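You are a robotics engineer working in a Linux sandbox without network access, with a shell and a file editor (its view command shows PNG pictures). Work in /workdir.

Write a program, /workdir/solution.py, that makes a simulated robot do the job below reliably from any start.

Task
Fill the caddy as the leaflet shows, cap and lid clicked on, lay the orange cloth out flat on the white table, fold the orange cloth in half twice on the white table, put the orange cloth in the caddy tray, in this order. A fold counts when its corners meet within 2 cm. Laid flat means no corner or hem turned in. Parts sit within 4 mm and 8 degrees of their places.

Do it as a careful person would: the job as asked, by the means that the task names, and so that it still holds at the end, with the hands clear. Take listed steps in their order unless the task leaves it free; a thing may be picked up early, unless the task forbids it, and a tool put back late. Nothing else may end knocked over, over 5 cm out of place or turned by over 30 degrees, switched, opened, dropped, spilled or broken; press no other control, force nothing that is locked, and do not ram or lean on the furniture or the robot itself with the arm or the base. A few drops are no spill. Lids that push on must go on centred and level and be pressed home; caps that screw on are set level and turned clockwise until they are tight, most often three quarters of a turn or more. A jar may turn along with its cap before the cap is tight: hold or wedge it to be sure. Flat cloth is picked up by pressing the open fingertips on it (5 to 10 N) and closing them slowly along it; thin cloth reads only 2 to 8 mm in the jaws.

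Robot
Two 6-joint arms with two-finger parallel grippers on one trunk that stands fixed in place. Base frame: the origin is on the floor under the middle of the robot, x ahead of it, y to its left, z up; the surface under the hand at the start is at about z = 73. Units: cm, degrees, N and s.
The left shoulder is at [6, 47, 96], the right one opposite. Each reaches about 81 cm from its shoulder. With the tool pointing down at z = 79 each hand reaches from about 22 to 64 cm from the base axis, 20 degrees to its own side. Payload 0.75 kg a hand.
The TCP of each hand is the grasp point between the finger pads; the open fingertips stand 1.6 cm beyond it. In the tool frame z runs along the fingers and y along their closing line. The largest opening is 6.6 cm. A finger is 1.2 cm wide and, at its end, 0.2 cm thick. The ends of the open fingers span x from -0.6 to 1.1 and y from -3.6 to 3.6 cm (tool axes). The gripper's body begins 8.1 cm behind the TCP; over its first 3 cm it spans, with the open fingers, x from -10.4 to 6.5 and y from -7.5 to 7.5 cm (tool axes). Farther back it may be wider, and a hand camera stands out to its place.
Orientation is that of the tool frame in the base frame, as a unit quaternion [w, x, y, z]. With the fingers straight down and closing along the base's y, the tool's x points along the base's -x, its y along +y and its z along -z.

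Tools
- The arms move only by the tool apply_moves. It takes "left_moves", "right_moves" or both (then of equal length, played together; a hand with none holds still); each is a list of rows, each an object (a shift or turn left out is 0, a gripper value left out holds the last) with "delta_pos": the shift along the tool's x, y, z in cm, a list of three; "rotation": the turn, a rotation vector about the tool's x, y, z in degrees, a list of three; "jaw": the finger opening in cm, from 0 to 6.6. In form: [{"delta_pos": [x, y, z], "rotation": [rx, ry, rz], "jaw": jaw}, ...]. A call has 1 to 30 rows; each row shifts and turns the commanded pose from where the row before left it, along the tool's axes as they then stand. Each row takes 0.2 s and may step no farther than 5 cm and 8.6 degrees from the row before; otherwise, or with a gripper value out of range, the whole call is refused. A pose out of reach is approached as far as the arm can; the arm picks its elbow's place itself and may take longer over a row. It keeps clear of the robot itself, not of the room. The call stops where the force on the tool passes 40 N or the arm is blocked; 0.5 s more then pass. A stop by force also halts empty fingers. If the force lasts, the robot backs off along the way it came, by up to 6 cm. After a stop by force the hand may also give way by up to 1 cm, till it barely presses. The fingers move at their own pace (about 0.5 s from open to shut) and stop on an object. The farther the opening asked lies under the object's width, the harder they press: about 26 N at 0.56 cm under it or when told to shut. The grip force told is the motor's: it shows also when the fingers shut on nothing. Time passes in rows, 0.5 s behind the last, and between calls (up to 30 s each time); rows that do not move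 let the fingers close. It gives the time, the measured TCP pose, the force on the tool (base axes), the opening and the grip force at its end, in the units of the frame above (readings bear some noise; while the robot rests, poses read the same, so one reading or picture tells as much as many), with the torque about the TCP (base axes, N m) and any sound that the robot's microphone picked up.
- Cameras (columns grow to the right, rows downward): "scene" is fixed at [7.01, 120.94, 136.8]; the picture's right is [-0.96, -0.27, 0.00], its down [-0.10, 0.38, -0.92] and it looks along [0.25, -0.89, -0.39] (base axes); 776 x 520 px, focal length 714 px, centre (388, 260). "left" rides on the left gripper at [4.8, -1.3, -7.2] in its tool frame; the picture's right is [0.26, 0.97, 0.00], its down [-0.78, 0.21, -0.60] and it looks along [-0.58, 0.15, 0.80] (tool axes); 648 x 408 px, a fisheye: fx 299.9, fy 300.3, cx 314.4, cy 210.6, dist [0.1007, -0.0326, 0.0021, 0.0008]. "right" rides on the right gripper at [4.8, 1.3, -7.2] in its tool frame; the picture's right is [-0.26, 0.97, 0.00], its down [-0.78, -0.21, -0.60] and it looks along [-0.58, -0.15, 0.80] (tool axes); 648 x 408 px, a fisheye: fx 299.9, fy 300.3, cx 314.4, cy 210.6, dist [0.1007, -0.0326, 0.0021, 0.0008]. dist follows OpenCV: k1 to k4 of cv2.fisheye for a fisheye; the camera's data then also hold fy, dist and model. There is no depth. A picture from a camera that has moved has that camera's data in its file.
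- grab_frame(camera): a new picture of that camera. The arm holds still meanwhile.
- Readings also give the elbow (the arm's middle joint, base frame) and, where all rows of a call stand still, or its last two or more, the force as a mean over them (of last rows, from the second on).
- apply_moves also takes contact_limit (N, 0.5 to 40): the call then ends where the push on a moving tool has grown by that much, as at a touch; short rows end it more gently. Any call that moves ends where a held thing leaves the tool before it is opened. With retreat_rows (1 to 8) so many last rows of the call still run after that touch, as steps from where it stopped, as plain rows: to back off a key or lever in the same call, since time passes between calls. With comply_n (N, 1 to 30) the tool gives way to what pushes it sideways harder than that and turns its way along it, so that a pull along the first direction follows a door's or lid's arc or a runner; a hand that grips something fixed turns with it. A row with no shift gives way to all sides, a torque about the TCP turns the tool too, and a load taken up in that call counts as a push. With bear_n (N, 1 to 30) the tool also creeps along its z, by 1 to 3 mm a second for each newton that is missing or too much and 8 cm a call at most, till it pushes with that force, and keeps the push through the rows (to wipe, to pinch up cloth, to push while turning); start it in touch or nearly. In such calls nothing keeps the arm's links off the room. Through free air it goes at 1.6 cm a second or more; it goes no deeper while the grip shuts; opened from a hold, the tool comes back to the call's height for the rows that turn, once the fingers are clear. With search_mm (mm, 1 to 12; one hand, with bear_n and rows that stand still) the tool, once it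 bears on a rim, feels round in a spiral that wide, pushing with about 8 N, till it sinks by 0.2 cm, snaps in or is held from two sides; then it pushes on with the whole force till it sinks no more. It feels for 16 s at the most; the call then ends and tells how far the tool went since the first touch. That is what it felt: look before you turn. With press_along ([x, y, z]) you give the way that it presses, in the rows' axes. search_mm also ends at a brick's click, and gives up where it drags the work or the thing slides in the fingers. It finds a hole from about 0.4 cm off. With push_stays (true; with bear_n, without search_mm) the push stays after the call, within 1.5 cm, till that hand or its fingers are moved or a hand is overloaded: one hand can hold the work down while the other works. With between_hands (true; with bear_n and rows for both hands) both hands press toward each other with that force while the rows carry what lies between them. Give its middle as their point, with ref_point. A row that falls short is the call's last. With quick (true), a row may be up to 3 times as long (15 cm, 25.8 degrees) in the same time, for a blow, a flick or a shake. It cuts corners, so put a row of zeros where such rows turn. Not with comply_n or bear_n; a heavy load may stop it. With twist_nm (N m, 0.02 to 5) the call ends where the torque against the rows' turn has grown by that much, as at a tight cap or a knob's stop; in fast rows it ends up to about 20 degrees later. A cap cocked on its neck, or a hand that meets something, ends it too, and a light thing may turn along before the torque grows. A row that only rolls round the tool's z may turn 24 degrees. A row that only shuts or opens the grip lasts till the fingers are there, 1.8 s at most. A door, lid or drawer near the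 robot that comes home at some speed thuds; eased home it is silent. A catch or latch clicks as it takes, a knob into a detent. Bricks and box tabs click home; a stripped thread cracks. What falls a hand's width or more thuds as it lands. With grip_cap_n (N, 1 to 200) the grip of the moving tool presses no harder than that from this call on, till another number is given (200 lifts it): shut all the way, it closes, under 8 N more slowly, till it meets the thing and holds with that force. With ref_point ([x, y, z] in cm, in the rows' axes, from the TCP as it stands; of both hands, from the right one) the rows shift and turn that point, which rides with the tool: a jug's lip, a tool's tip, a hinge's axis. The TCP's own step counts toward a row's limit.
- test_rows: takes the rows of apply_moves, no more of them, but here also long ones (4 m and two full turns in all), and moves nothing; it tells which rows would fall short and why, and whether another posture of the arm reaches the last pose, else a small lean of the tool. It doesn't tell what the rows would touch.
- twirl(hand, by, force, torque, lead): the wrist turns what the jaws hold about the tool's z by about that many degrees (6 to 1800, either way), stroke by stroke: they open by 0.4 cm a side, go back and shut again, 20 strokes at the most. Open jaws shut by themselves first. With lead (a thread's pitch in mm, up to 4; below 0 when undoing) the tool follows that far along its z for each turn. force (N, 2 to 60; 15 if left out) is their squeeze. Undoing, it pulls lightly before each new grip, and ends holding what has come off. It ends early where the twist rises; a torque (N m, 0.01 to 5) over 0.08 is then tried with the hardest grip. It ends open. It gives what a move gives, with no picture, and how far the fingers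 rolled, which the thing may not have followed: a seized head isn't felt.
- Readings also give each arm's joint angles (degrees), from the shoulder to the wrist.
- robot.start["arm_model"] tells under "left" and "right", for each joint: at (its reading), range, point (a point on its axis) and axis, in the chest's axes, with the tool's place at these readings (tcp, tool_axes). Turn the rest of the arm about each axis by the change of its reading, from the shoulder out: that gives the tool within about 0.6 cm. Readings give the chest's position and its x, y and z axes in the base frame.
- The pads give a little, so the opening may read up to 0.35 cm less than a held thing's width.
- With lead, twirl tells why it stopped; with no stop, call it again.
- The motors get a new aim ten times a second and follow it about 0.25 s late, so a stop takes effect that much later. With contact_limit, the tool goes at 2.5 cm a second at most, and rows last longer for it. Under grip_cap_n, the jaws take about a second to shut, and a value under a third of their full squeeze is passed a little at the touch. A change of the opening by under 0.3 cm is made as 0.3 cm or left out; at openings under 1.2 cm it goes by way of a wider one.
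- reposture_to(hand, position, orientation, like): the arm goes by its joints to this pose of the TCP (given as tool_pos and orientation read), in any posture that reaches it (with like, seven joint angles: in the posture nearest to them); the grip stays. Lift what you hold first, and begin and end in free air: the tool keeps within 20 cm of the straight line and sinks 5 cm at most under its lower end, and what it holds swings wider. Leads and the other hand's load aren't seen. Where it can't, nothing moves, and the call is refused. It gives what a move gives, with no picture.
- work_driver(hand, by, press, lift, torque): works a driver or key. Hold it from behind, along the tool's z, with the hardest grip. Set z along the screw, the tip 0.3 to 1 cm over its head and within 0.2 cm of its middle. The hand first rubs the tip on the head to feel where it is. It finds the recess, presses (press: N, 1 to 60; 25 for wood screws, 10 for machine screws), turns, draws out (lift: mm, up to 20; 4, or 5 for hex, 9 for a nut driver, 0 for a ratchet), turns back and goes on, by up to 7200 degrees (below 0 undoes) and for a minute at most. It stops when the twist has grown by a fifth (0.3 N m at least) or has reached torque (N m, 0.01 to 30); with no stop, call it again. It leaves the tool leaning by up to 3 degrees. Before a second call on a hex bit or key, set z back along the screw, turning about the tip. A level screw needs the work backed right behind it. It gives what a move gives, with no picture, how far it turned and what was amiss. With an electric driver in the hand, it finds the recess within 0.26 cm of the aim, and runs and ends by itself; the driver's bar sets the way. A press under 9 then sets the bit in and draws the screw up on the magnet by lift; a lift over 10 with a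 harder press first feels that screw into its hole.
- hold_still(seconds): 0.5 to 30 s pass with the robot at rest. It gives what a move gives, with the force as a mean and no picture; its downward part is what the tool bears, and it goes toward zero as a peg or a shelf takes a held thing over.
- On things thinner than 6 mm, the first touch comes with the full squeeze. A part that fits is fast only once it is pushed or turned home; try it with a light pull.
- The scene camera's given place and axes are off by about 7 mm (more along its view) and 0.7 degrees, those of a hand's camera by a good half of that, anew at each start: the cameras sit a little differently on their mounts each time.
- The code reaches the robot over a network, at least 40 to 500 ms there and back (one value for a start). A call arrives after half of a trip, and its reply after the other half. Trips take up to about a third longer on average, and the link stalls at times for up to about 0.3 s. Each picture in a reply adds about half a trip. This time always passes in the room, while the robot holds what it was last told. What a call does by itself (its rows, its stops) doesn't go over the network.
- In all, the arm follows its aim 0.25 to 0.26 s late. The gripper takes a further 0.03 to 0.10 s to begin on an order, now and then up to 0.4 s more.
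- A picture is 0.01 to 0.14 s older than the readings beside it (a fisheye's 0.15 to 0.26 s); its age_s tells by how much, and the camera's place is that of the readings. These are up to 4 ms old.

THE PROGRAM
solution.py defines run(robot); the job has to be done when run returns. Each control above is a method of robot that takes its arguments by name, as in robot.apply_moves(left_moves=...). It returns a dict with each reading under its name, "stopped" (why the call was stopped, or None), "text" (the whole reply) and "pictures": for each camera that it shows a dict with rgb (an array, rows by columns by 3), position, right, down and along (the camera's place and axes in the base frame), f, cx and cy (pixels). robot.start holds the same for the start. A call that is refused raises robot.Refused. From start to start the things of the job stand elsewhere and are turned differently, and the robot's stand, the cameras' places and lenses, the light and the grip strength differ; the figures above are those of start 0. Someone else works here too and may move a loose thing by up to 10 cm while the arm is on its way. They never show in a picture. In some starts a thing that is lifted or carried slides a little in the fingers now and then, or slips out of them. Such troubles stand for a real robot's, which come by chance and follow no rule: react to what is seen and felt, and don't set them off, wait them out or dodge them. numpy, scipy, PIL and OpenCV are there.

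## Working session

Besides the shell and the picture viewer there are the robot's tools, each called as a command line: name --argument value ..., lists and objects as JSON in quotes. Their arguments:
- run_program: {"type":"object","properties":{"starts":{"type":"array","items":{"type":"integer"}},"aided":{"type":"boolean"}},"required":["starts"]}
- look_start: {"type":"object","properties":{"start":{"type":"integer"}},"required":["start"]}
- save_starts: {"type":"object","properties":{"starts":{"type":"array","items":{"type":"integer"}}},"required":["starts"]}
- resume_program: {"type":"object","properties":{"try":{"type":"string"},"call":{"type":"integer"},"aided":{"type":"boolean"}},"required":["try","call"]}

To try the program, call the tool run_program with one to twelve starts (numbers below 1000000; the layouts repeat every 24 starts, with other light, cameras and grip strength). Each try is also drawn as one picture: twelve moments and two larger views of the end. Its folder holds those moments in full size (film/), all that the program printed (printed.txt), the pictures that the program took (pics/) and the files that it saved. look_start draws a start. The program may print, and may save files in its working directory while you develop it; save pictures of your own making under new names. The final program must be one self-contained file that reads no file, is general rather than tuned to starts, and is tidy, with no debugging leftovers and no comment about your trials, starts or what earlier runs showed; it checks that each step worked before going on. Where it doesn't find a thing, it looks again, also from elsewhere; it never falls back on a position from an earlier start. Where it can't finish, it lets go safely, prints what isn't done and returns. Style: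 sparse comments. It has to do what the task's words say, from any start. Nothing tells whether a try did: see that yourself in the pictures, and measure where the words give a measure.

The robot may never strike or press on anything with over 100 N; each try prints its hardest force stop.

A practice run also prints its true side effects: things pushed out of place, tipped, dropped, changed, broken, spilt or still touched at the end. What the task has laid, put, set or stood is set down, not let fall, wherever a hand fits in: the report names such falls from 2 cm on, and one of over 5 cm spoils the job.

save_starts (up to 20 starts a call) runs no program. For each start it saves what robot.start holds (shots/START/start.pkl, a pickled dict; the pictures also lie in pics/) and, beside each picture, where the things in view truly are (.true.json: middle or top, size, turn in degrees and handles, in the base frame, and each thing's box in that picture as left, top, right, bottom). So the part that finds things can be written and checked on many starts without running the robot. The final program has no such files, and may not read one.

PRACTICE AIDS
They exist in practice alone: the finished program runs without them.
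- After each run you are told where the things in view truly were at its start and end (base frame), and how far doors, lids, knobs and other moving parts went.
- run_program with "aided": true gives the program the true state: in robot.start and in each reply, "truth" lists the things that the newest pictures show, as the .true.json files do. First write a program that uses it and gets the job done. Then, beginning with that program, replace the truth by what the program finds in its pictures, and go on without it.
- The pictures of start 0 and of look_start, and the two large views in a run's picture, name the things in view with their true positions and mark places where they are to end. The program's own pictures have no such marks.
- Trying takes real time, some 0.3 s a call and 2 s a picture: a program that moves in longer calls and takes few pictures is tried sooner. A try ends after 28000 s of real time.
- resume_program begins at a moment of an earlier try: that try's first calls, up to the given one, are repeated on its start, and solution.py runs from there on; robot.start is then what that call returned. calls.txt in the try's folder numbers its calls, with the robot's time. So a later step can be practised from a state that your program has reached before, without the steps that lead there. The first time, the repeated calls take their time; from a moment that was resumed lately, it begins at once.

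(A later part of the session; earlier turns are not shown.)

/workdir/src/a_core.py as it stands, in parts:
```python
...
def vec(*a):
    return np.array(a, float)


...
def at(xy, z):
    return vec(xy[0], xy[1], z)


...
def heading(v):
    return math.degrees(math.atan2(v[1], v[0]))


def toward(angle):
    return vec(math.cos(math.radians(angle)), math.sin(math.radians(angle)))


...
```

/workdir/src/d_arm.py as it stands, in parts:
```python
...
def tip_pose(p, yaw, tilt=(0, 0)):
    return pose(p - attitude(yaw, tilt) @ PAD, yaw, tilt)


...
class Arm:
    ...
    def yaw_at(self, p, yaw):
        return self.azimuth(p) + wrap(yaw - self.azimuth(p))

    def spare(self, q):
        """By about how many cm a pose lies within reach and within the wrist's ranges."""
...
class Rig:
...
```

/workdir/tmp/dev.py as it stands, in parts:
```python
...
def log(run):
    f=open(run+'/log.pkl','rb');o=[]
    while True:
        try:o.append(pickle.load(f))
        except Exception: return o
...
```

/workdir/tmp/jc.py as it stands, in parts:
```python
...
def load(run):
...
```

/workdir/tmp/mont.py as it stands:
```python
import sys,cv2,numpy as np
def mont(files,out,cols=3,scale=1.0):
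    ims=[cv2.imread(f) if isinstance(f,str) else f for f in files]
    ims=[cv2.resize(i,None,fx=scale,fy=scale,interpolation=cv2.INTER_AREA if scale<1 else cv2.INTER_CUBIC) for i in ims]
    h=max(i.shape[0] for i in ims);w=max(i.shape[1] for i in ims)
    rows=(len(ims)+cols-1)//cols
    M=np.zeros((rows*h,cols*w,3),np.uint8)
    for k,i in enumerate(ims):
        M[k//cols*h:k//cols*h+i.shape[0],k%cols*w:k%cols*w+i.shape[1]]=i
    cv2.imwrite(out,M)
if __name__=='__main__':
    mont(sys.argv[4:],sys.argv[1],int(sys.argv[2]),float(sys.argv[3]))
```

View /workdir/tmp/m.png

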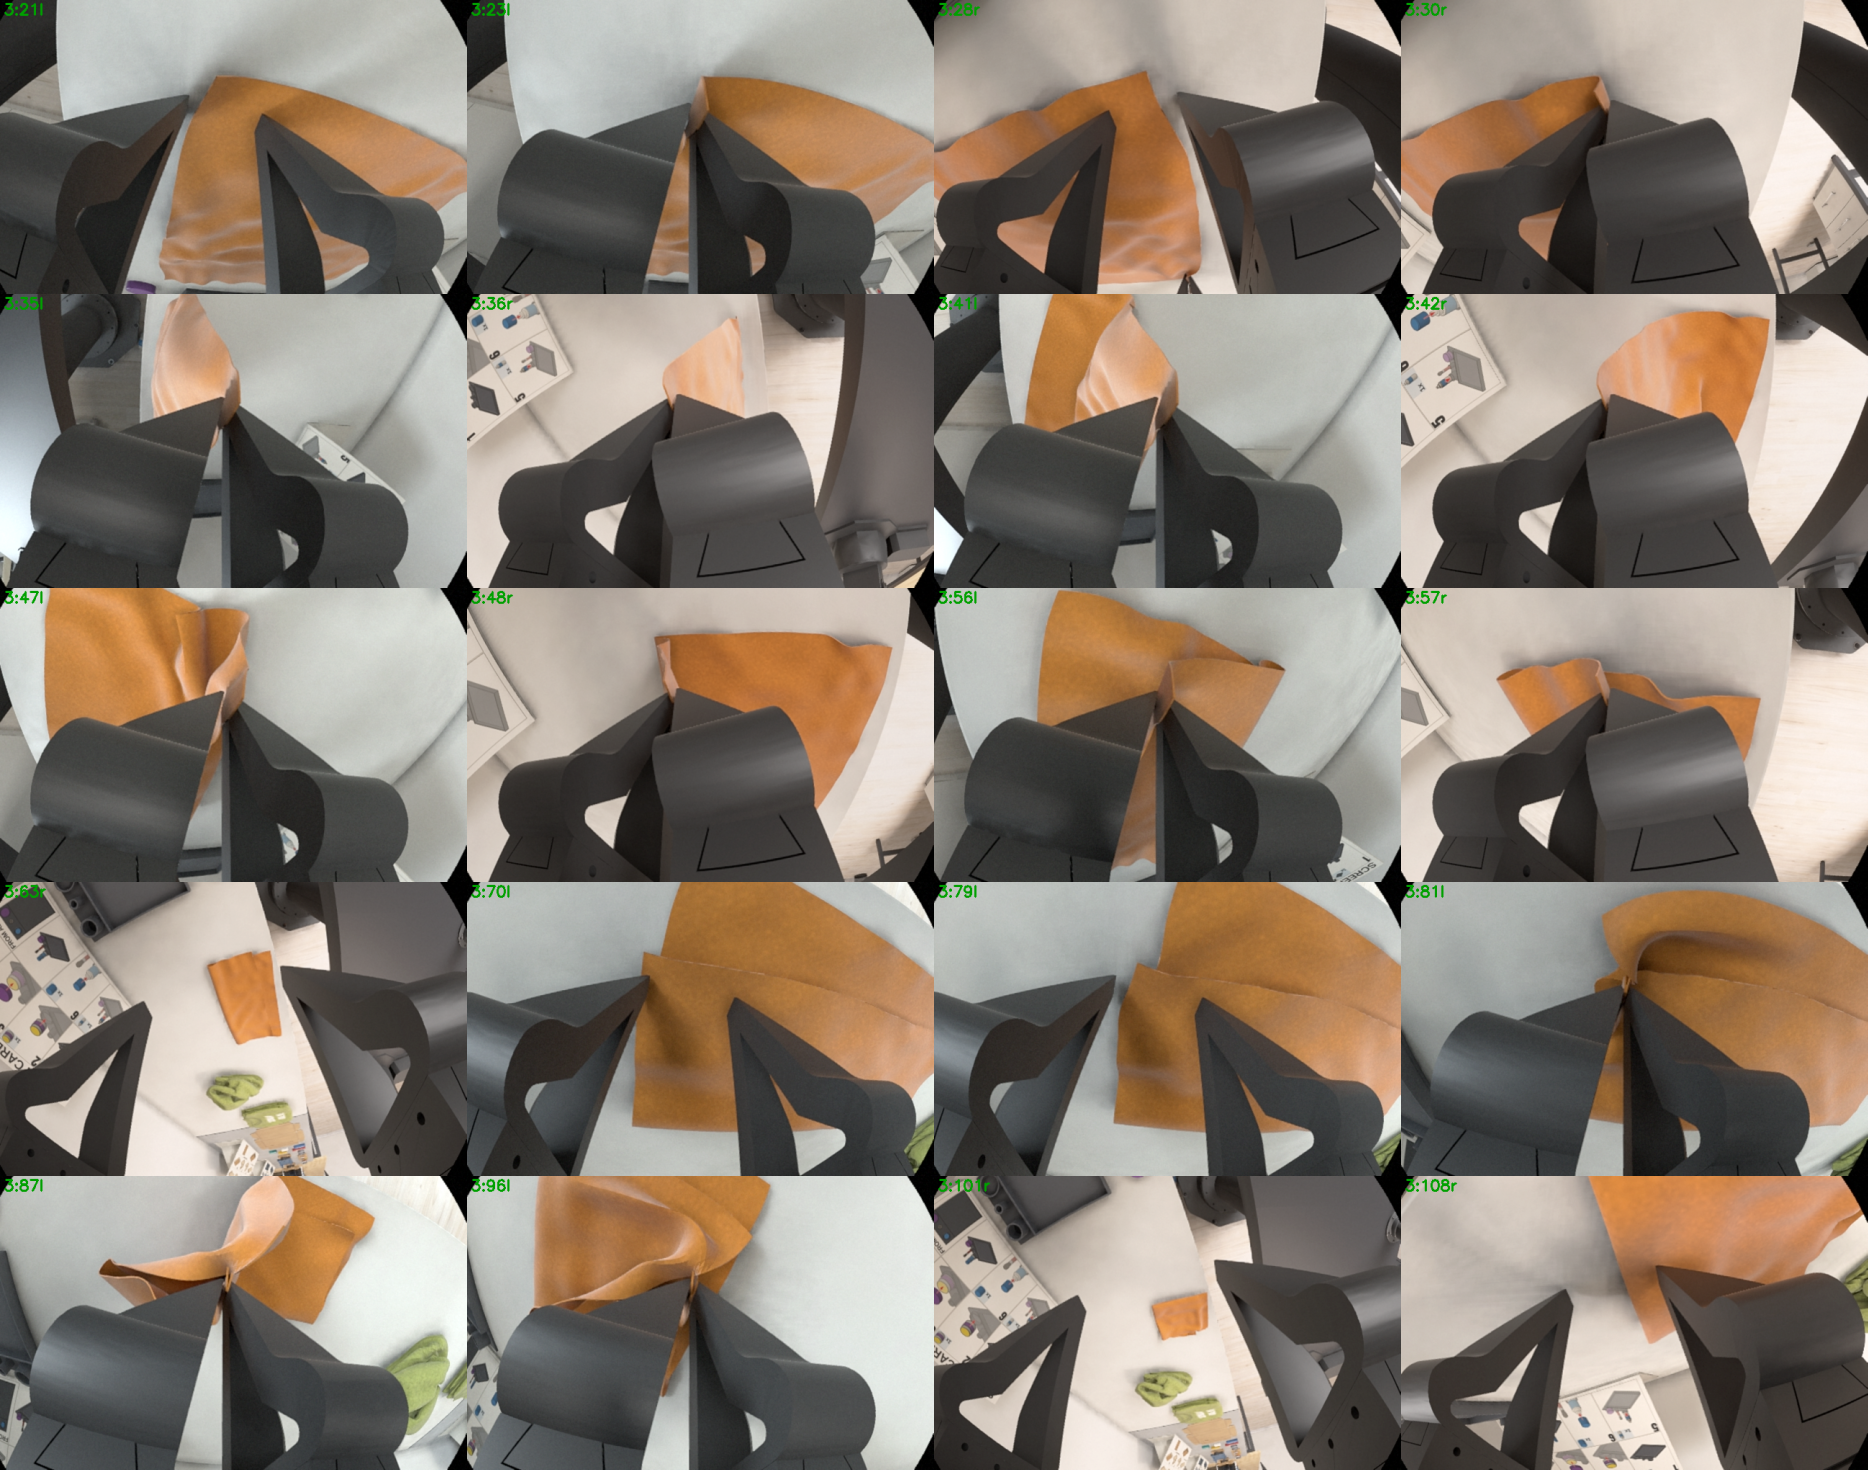

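```bash
cd /workdir && cat > tmp/reach.py <<'E'
from dev import *
for run in ('031_start3','032_start7'):
    L=log('runs/'+run); d={}
    for a,b in zip(L,L[1:]): d[b[1]]=d.get(b[1],0)+b[4]-a[4]
    ts=[e[3]['time'] for e in L if 'time' in e[3]]; print(run,{k:round(v) for k,v in d.items()},'sim',ts[-1]-ts[0])
class R0: pass
rb=R0(); rb.start=pickle.load(open('shots/3/start.pkl','rb')); rig=Rig(rb)
def need(arm,p,line,roll=0):
    """least pitch about the closing line"""
    for pitch in range(0,42,2):
        for s in (1,-1):
            side=s*vec(-line[1],line[0])
            if side@(vec(*p)-arm.shoulder[:2])<0: continue
            q=tip_pose(at(p,73),arm.yaw_at(vec(*p),heading(side)),pitch*side+roll*line)
            if arm.spare(q)>0.7: return pitch
    return 99
print('right hand far corner: rows x_far, cols centre y; closing line turned 0/20/40')
for xf in (52,54,56,58,60):
    print(xf,[[need(rig.right,(xf-1,c-11.9),toward(-a)) for a in (0,20,40)] for c in (0,3,5,7,9)])
print('left hand fold 2 start: rows near x, cols centre y')
for xn in (26,28,30,32,34): print(xn,[need(rig.left,(xn+5,c-13.5+1.2),vec(0,1)) for c in (2,3,4,5,6,7,9)],' stow',[need(rig.right,(xn+6.5,c+1.4),vec(0,1)) for c in (2,4,5,6,7,8,9)])
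E
python3 tmp/reach.py
```

```text
031_start3 {'hold_still': 2, 'grab_frame': 133, 'apply_moves': 547} sim 199.70000000000002
032_start7 {'hold_still': 2, 'grab_frame': 176, 'apply_moves': 466} sim 205.7
right hand far corner: rows x_far, cols centre y; closing line turned 0/20/40
52 [[0, 0, 0], [2, 2, 2], [8, 6, 6], [14, 10, 10], [20, 14, 14]]
54 [[0, 2, 2], [8, 6, 6], [14, 10, 10], [20, 16, 14], [28, 20, 18]]
56 [[8, 6, 6], [18, 12, 10], [24, 16, 14], [32, 20, 18], [99, 26, 22]]
58 [[18, 12, 10], [28, 18, 16], [40, 22, 18], [99, 26, 22], [99, 32, 26]]
60 [[34, 18, 16], [99, 24, 20], [99, 30, 24], [99, 34, 28], [99, 99, 32]]
left hand fold 2 start: rows near x, cols centre y
26 [99, 28, 16, 8, 2, 0, 0]  stow [0, 0, 6, 12, 22, 99, 99]
28 [99, 99, 22, 14, 6, 2, 0]  stow [0, 6, 12, 20, 32, 99, 99]
30 [99, 99, 34, 20, 12, 6, 0]  stow [2, 12, 18, 28, 99, 99, 99]
32 [99, 99, 99, 28, 20, 12, 2]  stow [8, 18, 26, 99, 99, 99, 99]
34 [99, 99, 99, 99, 26, 18, 8]  stow [12, 26, 36, 99, 99, 99, 99]
```

```bash
cd /workdir && cat exp/scoop.py; for r in runs/013* runs/014* runs/015* runs/016*; do echo "== $r"; cut -c1-210 $r/notes.txt 2>/dev/null | head -24 || cut -c1-210 $r/printed.txt | head -24; done
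```

```text
def scoop_pose(p, way, yaw, lean, opening):
    rad = math.radians(lean)
    return tip_pose(at(p, TABLE) + opening / 2 * at(math.cos(rad) * way, math.sin(rad)), yaw, lean * way)


def lower_tip(arm):
    return min((arm.tip + s * arm.gap / 2 * arm.R[:, 1] for s in (-1, 1)), key=lambda p: p[2])


def scoop(c, arm, p, way, yaw, lean=25, depth=0.8, opening=3.5, sink=1.0, pics=True):
    q = scoop_pose(p - 1.6 * way, way, yaw, lean, opening)
    arm.go(raised(q, max(8, min(14, arm.aim[2] - q[2]))), raised(q, 4), raised(q, 0.8), jaw=opening, step=4.8)
    arm.press(5, rest=6)
    finger = lower_tip(arm)
    sheet = Sheet([arm.look()], level=finger[2] + 0.15)
    s = np.arange(0, 6, 0.1); inside = sheet.depth(finger[:2] + s[:, None] * way) > 0
    far = s[inside.argmax()] if inside.any() else 1.6
    lag = (arm.aim - arm.now)[:2] @ way
    arm.go(arm.aim + np.r_[(far + depth + 0.7 - lag) * way, 0.15, 0, 0, 0], step=0.5, rest=1)
    if pics: arm.look()
    tell(c, 'SCOOP %s lean %d op %.1f z %.2f far %.1f slid %.1f dz %.2f F %s' % (arm.side[0], lean, opening, finger[2], far, (lower_tip(arm) - finger)[:2] @ way, (lower_tip(arm) - finger)[2], arm.force.round()))
    n = int(opening / 0.6) + 1; drop = sink * opening / 2 * math.sin(math.radians(lean))
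    rows = arm.rows([raised(arm.aim, -drop * (k + 1) / n) for k in range(n)] + [raised(arm.aim, -drop)] * 2)
    c.play({arm: [dict(r, jaw=float(max(0, opening * (1 - (k + 1) / n)))) for k, r in enumerate(rows)]})
    if pics: arm.look()
    tell(c, '   shut')
    return arm.now


def unscoop(c, ways):
    c.go({arm: [arm.aim] for arm in ways}, jaw=1.3, rest=1)
    c.go({arm: [arm.aim + np.r_[-2.5 * way, 0.3, 0, 0, 0], arm.aim + np.r_[-3.5 * way, 3, 0, 0, 0], arm.aim + np.r_[-3.5 * way, 8, 0, 0, 0]] for arm, way in ways.items()}, step=1.5)
== runs/013_start3
5 interior L [30.4 44.  98.2] 6.56 R [38.8 -2.3 73.2] 6.6 | [35.3 12.4 73.6] [ 36.2 -14.6  73.1] [ 36.8 -13.9  73.3] [35.8 10.1 73.3]
7   jaw 4.5 L [30.4 44.1 98.2] 6.56 R [38.8 -2.2 73.2] 4.49 | [34.8 11.3 73.6] [ 35.5 -13.   73.1] [ 36.1 -12.4  73.2] [35.4  9.1 73.3]
9   jaw 2.5 L [30.4 44.1 98.2] 6.56 R [38.9 -2.1 73.2] 2.47 | [34.3 10.4 73.6] [ 34.8 -11.8  73.1] [ 35.5 -11.3  73.2] [35.1  8.3 73.3]
11   jaw 1.2 L [30.4 44.1 98.2] 6.56 R [38.9 -2.1 73.2] 1.21 | [34.3 10.4 73.6] [ 34.  -10.7  73.1] [ 34.8 -10.4  73.2] [35.   8.2 73.2]
13   jaw 0.0 L [30.4 44.1 98.2] 6.56 R [38.8 -2.1 73.2] 0.24 | [34.4 10.7 73.6] [33.3 -9.9 73.1] [33.9 -9.3 73.2] [35.   8.4 73.2]
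15   lifted L [30.4 44.1 98.2] 6.56 R [38.2 -3.  77.9] 0.24 | [33.6  9.  73.7] [32.1 -7.8 73.1] [32.8 -7.3 73.2] [34.1  6.4 73.2]
18   released L [30.4 44.1 98.2] 6.56 R [38.4 -2.8 80.9] 6.56 | [35.1 13.1 73.6] [ 32.7 -10.8  73.1] [ 34.3 -11.7  73.1] [35.4 10.6 73.4]
23 outer finger outside L [30.4 44.1 98.2] 6.56 R [38.9 -9.7 73.1] 6.56 | [35.1 13.1 73.6] [ 32.7 -10.8  73.1] [ 34.2 -11.8  73.1] [35.4 10.6 73.4]
25   jaw 4.5 L [30.4 44.1 98.2] 6.56 R [39.1 -9.5 73.1] 4.52 | [35.2 13.  73.6] [ 33.3 -11.8  73.1] [ 34.8 -12.1  73.6] [35.4 10.5 73.4]
27   jaw 2.5 L [30.4 44.1 98.2] 6.56 R [39.2 -9.2 73.1] 2.38 | [35.3 12.7 73.6] [ 35.1 -12.1  73.1] [ 35.7 -11.4  75.3] [35.5 10.2 73.3]
28 STOP stopped in row 2 (right hand): the held thing left the tool; the commanded pose is now the
29   jaw 1.2 L [30.4 44.1 98.2] 6.56 R [39.1 -9.1 73.2] 1.09 | [35.3 12.4 73.7] [ 35.4 -11.2  74.9] [ 35.8 -10.5  76.4] [35.5 10.1 73.3]
31   jaw 0.0 L [30.4 44.1 98.2] 6.56 R [39.5 -8.7 73.2] 0.24 | [35.1 12.2 73.7] [ 36.2 -11.2  75. ] [ 35.8 -10.1  76.1] [35.1  9.8 73.3]
33   lifted L [30.4 44.1 98.2] 6.56 R [38.6 -9.9 78.4] 0.24 | [34.6 10.3 73.7] [ 35.2 -12.3  80.4] [ 34.9 -11.   81.6] [34.7  7.9 73.3]
36   released L [30.4 44.1 98.2] 6.56 R [38.7 -9.8 81.3] 6.6 | [34.7 10.  73.6] [ 35.5 -15.9  73.1] [ 33.8 -13.5  74.5] [34.7  7.7 73.3]
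40 scoop L [40.3 10.3 73.5] 3.94 R [ 30.9 -44.   98.4] 6.6 | [34.7 10.  73.6] [ 35.5 -15.9  73.1] [ 33.8 -13.5  74.5] [34.7  7.7 73.3]
42   slid L [40.9  9.2 73.5] 3.96 R [ 30.9 -44.   98.3] 6.6 | [34.7 10.  73.6] [ 35.5 -15.9  73.1] [ 33.8 -13.5  74.5] [34.7  7.7 73.3]
44   slid L [41.   7.8 73.5] 3.96 R [ 30.8 -44.   98.3] 6.6 | [34.7 10.  73.6] [ 35.5 -15.9  73.1] [ 33.8 -13.5  74.5] [34.7  7.7 73.3]
46   slid L [41.   6.3 73.6] 3.96 R [ 30.8 -44.   98.3] 6.6 | [34.9 10.2 73.1] [ 35.5 -15.9  73.1] [ 33.8 -13.5  74.5] [34.8  7.7 73.2]
48   shut L [40.3  5.5 73.5] 0.2 R [ 30.8 -44.   98.3] 6.6 | [35.2  9.8 73.5] [ 35.5 -16.1  73.1] [ 33.8 -13.7  74.4] [34.9  7.3 73.5]
50   lifted L [40.2  5.5 79.4] 0.2 R [ 30.8 -44.   98.3] 6.6 | [37.5 10.6 77.7] [ 34.5 -14.8  73.1] [ 33.5 -12.5  74.5] [36.2  8.9 77.7]
spine 45.93
61 across spine L [30.3 43.4 98.5] 3.01 R [44.2 -6.  73.2] 5.02 | [34.9 11.9 73.1] [ 34.5 -14.8  73.1] [ 33.5 -12.4  74.4] [34.7 10.2 73.2]
63   jaw 3.0 L [30.2 43.4 98.5] 3.01 R [44.3 -5.9 73.2] 3.01 | [34.7 11.6 73.1] [ 35.1 -14.7  73.1] [ 34.3 -12.2  74.4] [34.6  9.8 73.2]
== runs/014_start3
0 begin L [ 42.1  20.8 111.9] 6.56 R [ 43.4 -20.5 110.7] 6.58 | [61.8 13.8 73.1] [ 62.5 -13.   73.1] [ 37.  -14.8  73.7] [35.6 11.7 73.7]
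5 SCOOP l lean 32 F 4 z 72.31 far 2.5 slid 2.7 L [56.2 11.  73.3] 3.47 R [ 43.4 -20.5 111. ] 6.58 | [61.8 13.8 73.1] [ 62.5 -13.   73.1] [ 37.  -14.8  73.7] [35.6 11.7 73.7]
7    shut L [55.5  9.9 72.9] 0.15 R [ 43.4 -20.5 111. ] 6.58 | [60.5 12.6 73.2] [ 62.5 -13.   73.1] [ 36.9 -14.9  73.7] [35.8 11.7 73.7]
8    lifted L [54.4  8.9 74.7] 0.15 R [ 43.4 -20.6 111.1] 6.58 | [59.3 11.6 74.7] [ 62.5 -12.9  73.1] [ 36.8 -15.   73.7] [35.8 11.7 73.7]
11    released L [54.2 12.6 79.7] 1.45 R [ 43.4 -20.6 111.1] 6.58 | [59.8 13.9 73.1] [ 62.5 -12.9  73.1] [ 36.8 -15.   73.7] [35.9 11.6 73.7]
16 SCOOP l lean 20 F 4 z 72.69 far 1.9 slid 2.5 L [49.8  9.5 73.3] 3.47 R [ 43.4 -20.6 111.2] 6.58 | [59.8 13.8 73.1] [ 62.5 -12.9  73.1] [ 36.8 -15.   73.7] [35.9 11.6 73.7]
18    shut L [49.4  8.9 73.2] 0.15 R [ 43.4 -20.6 111.3] 6.58 | [60.  13.8 73.1] [ 62.5 -12.9  73.1] [ 36.8 -15.   73.7] [36.1 11.7 73.7]
19    lifted L [48.7  8.3 75.1] 0.15 R [ 43.4 -20.6 111.3] 6.58 | [59.9 14.1 73.2] [ 62.5 -12.9  73.1] [ 36.8 -15.1  73.7] [35.9 11.5 73.7]
22    released L [48.2 12.3 80. ] 1.46 R [ 43.4 -20.6 111.3] 6.58 | [60.2 14.  73.1] [ 62.5 -12.9  73.1] [ 36.8 -15.1  73.7] [35.5 11.3 73.7]
27 SCOOP l lean 42 F 4 z 72.71 far 0.5 slid 1.1 L [44.1 10.8 73.3] 3.43 R [ 43.4 -20.6 111.3] 6.58 | [60.2 14.  73.1] [ 62.5 -12.9  73.1] [ 36.8 -15.1  73.7] [35.5 11.3 73.7]
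29    shut L [43.4 10.1 73.1] 0.0 R [ 43.4 -20.6 111.4] 6.58 | [60.2 13.9 73.1] [ 62.5 -12.9  73.1] [ 36.8 -15.1  73.7] [35.6 11.2 73.7]
30    lifted L [43.1  9.4 75.5] 0.0 R [ 43.4 -20.6 111.4] 6.58 | [60.2 14.  73.1] [ 62.5 -12.9  73.1] [ 36.8 -15.1  73.7] [35.5 11.2 73.7]
33    released L [42.8 13.  80.6] 1.5 R [ 43.4 -20.6 111.4] 6.58 | [60.2 14.  73.1] [ 62.5 -12.9  73.1] [ 36.8 -15.1  73.7] [35.5 11.2 73.7]
38 SCOOP r lean 32 F 9 z 72.86 far 2.1 slid 1.5 L [42.8 13.2 80.7] 1.5 R [ 56.6 -12.5  73.8] 3.49 | [60.2 14.  73.1] [ 62.5 -12.9  73.1] [ 36.8 -15.1  73.7] [35.5 11.2 73.7]
40    shut L [42.8 13.2 80.7] 1.5 R [ 55.2 -10.7  73.3] 0.15 | [60.2 14.  73.1] [ 61.  -12.5  73.1] [ 36.9 -15.1  73.9] [35.5 11.2 73.7]
41    lifted L [42.8 13.2 80.7] 1.5 R [53.7 -9.1 74.8] 0.15 | [60.2 14.  73.1] [ 58.4 -11.8  73.1] [ 36.9 -15.1  73.9] [35.5 11.2 73.7]
44    released L [42.8 13.2 80.8] 1.5 R [ 53.2 -12.9  79.5] 1.45 | [60.2 14.  73.1] [ 60.6 -12.8  73.1] [ 37.  -15.2  73.9] [35.5 11.2 73.7]
49 SCOOP r lean 20 F 9 z 72.97 far 0.3 slid 0.7 L [42.8 13.2 80.8] 1.5 R [ 49.3 -11.7  73.6] 3.49 | [60.2 14.  73.1] [ 60.7 -12.8  73.1] [ 37.  -15.2  73.9] [35.5 11.2 73.7]
51    shut L [42.8 13.2 80.9] 1.5 R [ 48.7 -10.9  73.2] 0.14 | [60.2 14.  73.1] [ 60.7 -12.8  73.1] [ 37.6 -15.4  73.8] [35.5 11.2 73.7]
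52    lifted L [42.8 13.2 80.9] 1.5 R [ 48.1 -10.4  75.1] 0.14 | [60.3 14.  73.1] [ 59.9 -12.9  73.1] [ 37.6 -15.4  73.8] [35.5 11.2 73.7]
55    released L [42.8 13.2 80.9] 1.5 R [ 47.5 -14.1  80. ] 1.55 | [60.3 14.  73.1] [ 60.7 -13.   73.1] [ 37.3 -15.3  73.6] [35.5 11.2 73.7]
60 SCOOP r lean 32 F 2 z 73.64 far 0.8 slid 1.9 L [42.8 13.2 80.9] 1.5 R [ 43.6 -11.9  74. ] 3.52 | [60.3 14.  73.1] [ 60.7 -13.   73.1] [ 37.4 -15.3  73.6] [35.5 11.2 73.7]
62    shut L [42.8 13.2 80.9] 1.5 R [ 43.7 -11.8  73.9] 0.0 | [60.3 14.  73.1] [ 60.7 -13.   73.1] [ 37.2 -15.3  73.6] [35.5 11.2 73.7]
63    lifted L [42.8 13.2 81. ] 1.5 R [ 43.5 -11.9  76.1] 0.0 | [60.3 14.  73.1] [ 60.7 -13.   73.1] [ 37.2 -15.3  73.6] [35.5 11.2 73.7]
== runs/015_start3
6 SCOOP r lean 25 op 3.5 z 72.95 far 1.7 slid 1.4 dz 0.04 F [ -6. -11.  12.] L [30.4 44.1 98.2] 6.56 R [ 42.9 -13.6  73.7] 3.54 | [35.3 12.4 73.6] [ 36.2 -14.9  73.1] [ 36.7 -14.2  73.3] [35.7 10.1 73.3]
8    shut L [30.4 44.1 98.2] 6.56 R [ 42.6 -12.4  73.1] 0.2 | [35.3 12.4 73.5] [ 36.3 -14.3  73.1] [ 36.4 -13.2  73.5] [35.7 10.1 73.3]
9 s 1 z 6 L [30.5 44.1 98.2] 6.56 R [ 41.8 -11.   77.6] 0.17 | [35.4 12.5 73.6] [ 35.5 -14.1  73.1] [ 36.9 -13.5  75.6] [35.8 10.2 73.3]
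12 s 4 z 16 L [30.4 44.1 98.2] 6.56 R [42.1 -8.4 87.4] 0.17 | [35.4 12.6 73.6] [ 35.2 -14.2  73.1] [ 39.3 -11.9  84.5] [35.7 10.  73.2]
13 s 3 z 28 L [30.4 44.1 98.2] 6.56 R [ 42.6  -8.8 100.7] 0.17 | [36.5 -3.8 73.7] [36.8 -9.5 83. ] [ 41.8 -13.7  99.4] [ 38.1 -12.   74.4]
16 s -3 z 28 L [30.4 44.1 98.2] 6.56 R [ 42.7 -14.3  99.9] 0.17 | [36.2 -6.4 73.1] [ 37.1 -23.8  83.2] [ 43.9 -18.4  98.7] [ 40.  -18.6  73.6]
17 s -3 z 25 L [30.4 44.1 98.2] 6.56 R [ 42.5 -14.5  96.9] 0.17 | [36.2 -6.6 73.1] [ 36.7 -18.8  78.4] [ 43.5 -18.3  95.1] [ 38.8 -18.8  73.1]
18 s 0 z 22 L [30.4 44.1 98.2] 6.56 R [ 42.4 -12.   95.2] 0.17 | [36.2 -6.6 73.1] [ 37.5 -15.7  76.3] [ 43.7 -15.7  93.5] [ 38.5 -18.9  73.6]
21 s 4 z 19 L [30.4 44.1 98.2] 6.56 R [42.5 -8.  92.2] 0.15 | [36.2 -6.6 73.1] [ 38.5 -13.8  73.7] [ 44.7 -10.7  90.2] [ 38.3 -19.   73.9]
22 s 9 z 16 L [30.4 44.1 98.2] 6.56 R [42.7 -3.  88.9] 0.15 | [36.2 -6.5 73.1] [ 38.4 -14.4  73.5] [44.6 -6.4 86.8] [ 38.3 -19.   73.7]
25 s 11 z 12 L [30.4 44.1 98.2] 6.56 R [42.1 -0.8 84.5] 0.15 | [36.2 -6.5 73.1] [ 38.4 -15.1  73.5] [43.7 -4.3 82.1] [ 38.3 -19.   73.8]
26 s 8 z 9 L [30.4 44.1 98.2] 6.56 R [42.1 -3.5 80.4] 0.15 | [36.2 -6.5 73.1] [ 38.5 -15.3  73.7] [41.8 -6.4 76.9] [ 38.3 -19.   73.7]
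29 s 4 z 5 L [30.4 44.1 98.2] 6.56 R [41.9 -7.5 77.2] 0.15 | [36.2 -6.5 73.1] [ 38.5 -15.4  73.6] [40.8 -7.6 74. ] [ 38.3 -19.   73.7]
32 near L [30.4 44.1 98.2] 6.56 R [39.3 -7.7 74.8] 0.15 | [36.2 -6.5 73. ] [ 38.4 -15.3  73.5] [40.6 -7.6 73.9] [ 38.3 -19.   73.7]
34 down L [30.4 44.1 98.2] 6.56 R [39.1 -7.9 73.8] 0.15 | [36.2 -6.6 73. ] [ 38.3 -15.4  73.5] [40.7 -7.6 73.8] [ 38.2 -19.   73.7]
37 released L [30.4 44.1 98.2] 6.56 R [ 38.7 -11.8  80.2] 1.26 | [35.8 -9.5 73.1] [ 38.3 -18.4  73.5] [ 40.3 -10.8  73.7] [ 38.3 -21.8  73.8]
44 SURVEY 1 area 0.25 open 0.25 [ 35.8  -9.5  73.1  38.3 -18.4  73.5  40.3 -10.8  73.7  38.3 -21.8  73.8] flat False stray 3.89
== runs/016_start3
0 begin L [ 42.1  20.8 111.9] 6.56 R [ 43.4 -20.5 110.7] 6.58 | [61.8 13.8 73.1] [ 62.5 -13.   73.1] [ 37.  -14.8  73.7] [35.6 11.7 73.7]
5 SCOOP l lean 25 op 3.5 z 72.55 far 1.8 slid 1.7 dz 0.05 F [-5.  9. 10.] L [49.8 11.2 73.3] 3.49 R [ 43.4 -20.5 111. ] 6.58 | [61.8 13.8 73.1] [ 62.5 -13.   73.1] [ 37.  -14.8  73.7] [35.6 11.7 73.7]
7    shut L [49.  10.1 72.5] 0.19 R [ 43.4 -20.6 111. ] 6.58 | [60.5 14.3 73.3] [ 62.5 -13.   73.1] [ 36.9 -15.1  73.7] [35.7 11.4 73.7]
9    lifted L [48.3  9.8 74.7] 0.19 R [ 43.4 -20.6 111. ] 6.58 | [59.8 14.4 73.1] [ 62.6 -12.8  73.1] [ 36.9 -15.4  73.7] [35.1 10.9 73.7]
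13    released L [47.9 13.1 79. ] 1.29 R [ 43.4 -20.6 111.2] 6.58 | [60.  14.3 73.1] [ 62.6 -12.8  73.1] [ 36.9 -15.4  73.7] [35.2 10.9 73.7]
18 SCOOP l lean 15 op 4.0 z 72.87 far 1.9 slid 2.0 dz 0.02 F [-6. 11. 12.] L [43.4  8.9 73.4] 4.05 R [ 43.4 -20.6 111.2] 6.58 | [60.  14.3 73.1] [ 62.6 -12.8  73.1] [ 36.9 -15.4  73.7] [35.2 10.9 73.7]
20    shut L [43.2  8.5 72.8] 0.19 R [ 43.4 -20.6 111.3] 6.58 | [60.1 14.3 73.1] [ 62.6 -12.8  73.1] [ 36.9 -15.4  73.7] [35.2 11.  73.5]
22    lifted L [42.1  8.3 75.1] 0.17 R [ 43.4 -20.6 111.3] 6.58 | [59.2 14.8 73.1] [ 62.7 -12.2  73.1] [ 36.9 -15.7  73.7] [35.  10.8 73.2]
26    released L [42.  11.5 79.4] 1.28 R [ 43.4 -20.6 111.3] 6.58 | [60.  14.7 73.1] [ 62.6 -12.1  73.1] [ 36.6 -15.1  73.9] [34.2 11.4 73.6]
31 SCOOP r lean 25 op 3.5 z 72.93 far 1.8 slid 1.3 dz 0.02 F [-8. -8. 10.] L [42.1 11.4 79.7] 1.28 R [ 55.4 -11.9  73.7] 3.5 | [60.  14.7 73.1] [ 62.6 -12.1  73.1] [ 36.6 -15.1  73.9] [34.2 11.4 73.6]
33    shut L [42.2 11.4 79.8] 1.28 R [ 54.7 -10.6  73. ] 0.0 | [60.  14.8 73.1] [ 61.8 -11.8  73.1] [ 36.7 -15.1  74. ] [34.2 11.4 73.6]
35    lifted L [42.2 11.4 79.8] 1.28 R [ 53.7 -10.5  74.7] 0.0 | [60.  14.8 73.1] [ 62.1 -12.   73.1] [ 36.7 -15.1  73.9] [34.2 11.4 73.6]
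39    released L [42.2 11.4 79.9] 1.28 R [ 53.3 -13.3  79. ] 1.29 | [61.2 12.4 73.1] [ 61.6 -14.6  73.1] [ 35.4 -15.4  73.7] [35.  11.  73.7]
44 SCOOP r lean 15 op 4.0 z 73.01 far 1.0 slid 0.9 dz -0.02 F [ -9. -11.  14.] L [42.3 11.4 80. ] 1.28 R [ 49.1 -12.9  73.5] 4.06 | [61.2 12.4 73.1] [ 61.6 -14.6  73.1] [ 35.4 -15.4  73.7] [35.  11.  73.7]
46    shut L [42.3 11.3 80.1] 1.28 R [ 49.1 -11.9  73. ] 0.15 | [61.1 12.5 73.1] [ 60.9 -14.5  73.1] [ 36.4 -15.6  73.7] [35.  11.  73.7]
48    lifted L [42.3 11.3 80.1] 1.28 R [ 47.9 -11.9  74.9] 0.15 | [61.2 12.4 73.1] [ 59.4 -14.9  73.1] [ 35.8 -15.2  73.7] [35.  11.  73.7]
52    released L [42.3 11.3 80.1] 1.28 R [ 47.8 -14.9  79.4] 1.26 | [61.2 12.4 73.1] [ 60.7 -14.5  73.1] [ 35.8 -15.3  73.5] [35.  11.  73.7]
57 SCOOP r lean 25 op 2.5 z 72.94 far 1.4 slid 1.8 dz 0.02 F [ -7. -15.  18.] L [42.4 11.4 80.2] 1.28 R [ 43.5 -12.9  73.5] 2.52 | [61.2 12.4 73.1] [ 60.7 -14.5  73.1] [ 35.9 -15.2  73.6] [35.  11.  73.7]
59    shut L [42.4 11.4 80.2] 1.28 R [ 43.3 -11.6  73.2] 0.29 | [61.2 12.4 73.1] [ 60.7 -14.5  73.1] [ 36.5 -15.1  73.7] [35.  11.  73.7]
61    lifted L [42.4 11.4 80.2] 1.28 R [ 42.4 -11.3  75.4] 0.19 | [61.2 12.3 73.1] [ 59.5 -15.   73.1] [ 36.3 -14.5  73.8] [35.  11.  73.7]
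65    released L [42.4 11.3 80.2] 1.28 R [ 42.1 -14.3  79.7] 1.29 | [61.2 12.3 73.1] [ 60.  -14.9  73.1] [ 35.4 -14.8  73.4] [35.  11.  73.7]
68 SURVEY 1 area 0.89 open 0.90 [ 61.2  12.3  73.1  60.  -14.9  73.1  35.4 -14.8  73.4  35.   11.   73.7] flat False stray 2.02
PINCH l roll -4 read -3.8 z 73.19 72.95 gap 0.0 left side [ 0.  -2.2] right side [0. 0.]
PINCH l roll 4 read 4.0 z 73.0 72.96 gap 0.0 left side [0.  1.9] right side [0.2 1.1]
```

```bash
cd /workdir && wc -l src/*.py exp/*.py && cat mk.sh && cat src/a_core.py src/b_view.py
```

```text
    79 src/a_core.py
   135 src/b_view.py
   355 src/c_models.py
   289 src/d_arm.py
   123 src/e_cell.py
   111 src/f_sheet.py
   247 src/g_cloth.py
   176 src/h_fold.py
   315 src/i_fill.py
    29 exp/c1.py
    24 exp/c2.py
    58 exp/c3.py
    22 exp/c4.py
    32 exp/c5.py
    53 exp/clothlog.py
    81 exp/common.py
    17 exp/e1.py
    17 exp/e2.py
    26 exp/e3.py
    51 exp/f1.py
    43 exp/f2.py
    45 exp/f3.py
    51 exp/f4.py
    83 exp/f5.py
    65 exp/f6.py
   105 exp/f7.py
    19 exp/f8.py
    12 exp/p1.py
    14 exp/p2.py
    33 exp/scoop.py
  2710 total
#!/bin/bash
# usage: mk.sh file...  -> solution.py
cd /workdir; cat "$@" > solution.py; python3 -m py_compile solution.py && rm -rf __pycache__ && wc -l solution.py
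import itertools
import math

import cv2
import numpy as np
from scipy import ndimage
from scipy.optimize import least_squares
from scipy.spatial.transform import Rotation

UP = np.array([0.0, 0.0, 1.0])
TABLE = 73.0
UPPER_ARM, FOREARM, HAND, LOWEST_RISE = 30.59, 30.0, 19.97, 8.7


class Trouble(Exception):
    """A step that cannot be finished."""


def vec(*a):
    return np.array(a, float)


def norm(v):
    return float(np.linalg.norm(v))


def unit(v):
    return np.asarray(v, float) / max(norm(v), 1e-9)


def capped(v, length):
    return unit(v) * min(norm(v), length)


def at(xy, z):
    return vec(xy[0], xy[1], z)


def wrap(a, period=360.0):
    return (a + period / 2) % period - period / 2


def heading(v):
    return math.degrees(math.atan2(v[1], v[0]))


def toward(angle):
    return vec(math.cos(math.radians(angle)), math.sin(math.radians(angle)))


def turn(rotvec_deg):
    return Rotation.from_rotvec(np.radians(rotvec_deg)).as_matrix()


def turn_of(matrix):
    return np.degrees(Rotation.from_matrix(matrix).as_rotvec())


def tipped(tilt):
    return turn([tilt[1], -tilt[0], 0])


def attitude(yaw, tilt=(0, 0)):
    """Tool axes. The camera looks toward yaw; the fingers are tipped toward tilt, by its length in degrees."""
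    return tipped(tilt) @ turn([0, 0, yaw]) @ np.diag([-1.0, 1.0, -1.0])


def angles_of(R):
    tilt = math.degrees(math.acos(np.clip(-R[2, 2], -1, 1))) * unit(R[:2, 2])
    return heading(-(tipped(tilt).T @ R)[:, 0]), tilt


def pose(p, yaw, tilt=(0, 0)):
    """A hand's pose as six numbers that may be interpolated."""
    return np.r_[p, yaw, tilt].astype(float)


def axes(q):
    return attitude(q[3], q[4:])


# ---------------------------------------------------------------- pictures

COLOURS = {'red': (3, 9, 0.35), 'orange': (23.5, 9, 0.33), 'yellow': (52, 8, 0.45), 'blue': (209, 12, 0.33),
           'purple': (275, 20, 0.25)}  # hue, its tolerance, least saturation


class View:
    """A picture and the pose of the camera that took it."""

    def __init__(self, picture):
        self.rgb = cv2.GaussianBlur(np.asarray(picture['rgb'], np.float32), (0, 0), 0.8)
        self.grey = self.rgb.mean(2)
        u, _, vt = np.linalg.svd(np.column_stack([picture['right'], picture['down'], picture['along']]))
        self.R, self.p = u @ vt, vec(*picture['position'])
        self.focal = vec(picture['f'], picture.get('fy', picture['f']))
        self.centre = vec(picture['cx'], picture['cy'])
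        self.angle = np.linspace(0, 1.5, 600)
        if picture.get('model') == 'fisheye':
            self.radius = self.angle * np.polyval(np.r_[np.ravel(picture['dist'])[::-1], 1], self.angle ** 2)
        else:
            self.radius = np.tan(self.angle)
        rows, cols = np.indices(self.grey.shape)
        self.clear = np.hypot((cols - self.centre[0]) / self.focal[0], (rows - self.centre[1]) / self.focal[1]) < 1.08
        self.clear[:2] = self.clear[-2:] = self.clear[:, :2] = self.clear[:, -2:] = False
        px = self.rgb[::4, ::4][self.clear[::4, ::4]]
        plain = np.ptp(px, axis=1) < 0.35 * px.max(1) + 1
        px = px[plain] if plain.sum() > 200 else px
        self.white = np.median(px[px.mean(1) >= np.percentile(px.mean(1), 70)], 0) + 1
        self.hsv = cv2.cvtColor((self.rgb / self.white).astype(np.float32), cv2.COLOR_RGB2HSV)

    def tint(self, colour):
        """How strongly each pixel shows a colour."""
        if colour == 'white':
            return 0.5 * (1 - self.hsv[..., 1]) * self.hsv[..., 2]
        hue, tolerance, _ = COLOURS[colour]
        off = np.abs(wrap(self.hsv[..., 0] - hue)) / tolerance
        return self.hsv[..., 1] * self.hsv[..., 2] * np.clip(2 - off, 0, 1)

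    def mask(self, colour):
        hue, tolerance, least = COLOURS[colour]
        h, s, v = np.moveaxis(self.hsv, -1, 0)
        return (np.abs(wrap(h - hue)) < tolerance) & (s > least) & (s * v > 0.07)

    def image_of(self, local):
        r = np.hypot(local[..., 0], local[..., 1]) + 1e-9
        scale = np.interp(np.arctan2(r, local[..., 2]), self.angle, self.radius) / r
        return self.centre + self.focal * local[..., :2] * scale[..., None]

    def pixels(self, points):
        return self.image_of((np.asarray(points, float) - self.p) @ self.R)

    def rays(self, pixels):
        q = (np.asarray(pixels, float) - self.centre) / self.focal
        r = np.hypot(q[..., 0], q[..., 1]) + 1e-9
        angle = np.interp(r, self.radius, self.angle)
        return np.concatenate([q * (np.sin(angle) / r)[..., None], np.cos(angle)[..., None]], -1) @ self.R.T

    def on_level(self, pixels, z):
        d = self.rays(pixels)
        return self.p + d * ((z - self.p[2]) / np.minimum(d[..., 2], -1e-3))[..., None]

    def sees(self, pixels):
        return sample(self.clear.view(np.uint8), pixels, cv2.INTER_NEAREST) > 0


def sample(image, pixels, mode=cv2.INTER_LINEAR):
    q = np.asarray(pixels, np.float32)
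    flat = q.reshape(-1, 2)
    padded = np.zeros((max(1, -(-len(flat) // 256)) * 256, 2), np.float32)
    padded[:len(flat)] = flat
    out = cv2.remap(image, padded.reshape(-1, 256, 2), None, mode)
    return out.reshape(-1, *image.shape[2:])[:len(flat)].reshape(q.shape[:-1] + image.shape[2:])


def segment(a, b, step):
    """Points along a line, each with a close neighbour that gives its direction."""
    a, b = np.asarray(a, float), np.asarray(b, float)
    n = max(2, int(norm(b - a) / step))
    points = a + np.outer((np.arange(n) + 0.5) / n, b - a)
    return np.stack([points, points + 0.01 * unit(b - a)], 1)


def arc(centre, radius, start=0.0, end=2 * math.pi, n=48):
    a = (start + (end - start) * (np.arange(n) + 0.5) / n)[:, None] + vec(0, 0.01 * np.sign(end - start))
    return centre + radius * np.stack([np.cos(a), np.sin(a), 0 * a], -1)


def normals_of(pairs):
    t = pairs[:, 1] - pairs[:, 0]
    return np.column_stack([t[:, 1], -t[:, 0]]) / (np.linalg.norm(t, axis=1, keepdims=True) + 1e-12)


def nearest_edges(image, pixels, normals, signs, reach, least):
    """Offset along each normal to the best step of the given sign, and whether there is one."""
    steps = np.arange(-reach - 2, reach + 3)
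    profile = sample(image, pixels[:, None] + steps[None, :, None] * normals[:, None])
    slope = (profile[:, 2:] - profile[:, :-2]) * np.reshape(signs, (-1, 1))
    left, mid, right = slope[:, :-2], slope[:, 1:-1], slope[:, 2:]
    steps = steps[2:-2]
    peaks = np.where((mid >= left) & (mid > right) & (mid > least), np.sqrt(np.abs(mid)), 0)
    peaks = peaks * np.exp(-0.5 * (steps / (0.6 * reach + 0.5)) ** 2)
    k, rows = peaks.argmax(1), np.arange(len(pixels))
    a, b, c = left[rows, k], mid[rows, k], right[rows, k]
    return steps[k] + np.clip(0.5 * (c - a) / np.maximum(2 * b - a - c, 1e-6), -0.5, 0.5), peaks[rows, k] > 0


def fit_edges(image, edges, x, prior, reaches, least):
    """Fits parameters x so that a model's edges lie on the picture's.

    edges(x) gives the signs of the edges in view and a function from parameters to their pixel pairs.
    prior is (mean, spread) of x. Gives x, the share of edge points that fit, and their number.
    """
    x = np.array(x, float)
    mean, spread = (np.asarray(a, float) for a in prior)
    share, count = 0.0, 0
    for reach in reaches:
        signs, place = edges(x)
        if len(signs) < 8:
            return x, 0.0, 0
        pairs = place(x)
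        base, normals = pairs[:, 0], normals_of(pairs)
        offset, found = nearest_edges(image, base, normals, signs, reach, least)
        jac = np.column_stack([((place(x + 1e-3 * e)[:, 0] - base) * normals).sum(1) / 1e-3 for e in np.eye(len(x))])
        step, miss = np.zeros(len(x)), offset
        for width in (reach, 0.5 * reach, 0.3 * reach, 0.2 * reach + 0.2):
            w = found / (1 + (miss / width) ** 2) ** 2 / (0.15 * reach + 0.7) ** 2
            step = np.linalg.solve(jac.T @ (w[:, None] * jac) + np.diag(spread ** -2),
                                   jac.T @ (w * offset) + (mean - x) * spread ** -2)
            miss = offset - jac @ step
        x = x + step
        count = int((found & (np.abs(miss) < 1.2)).sum())
        share = count / len(signs)
    return x, share, count
```

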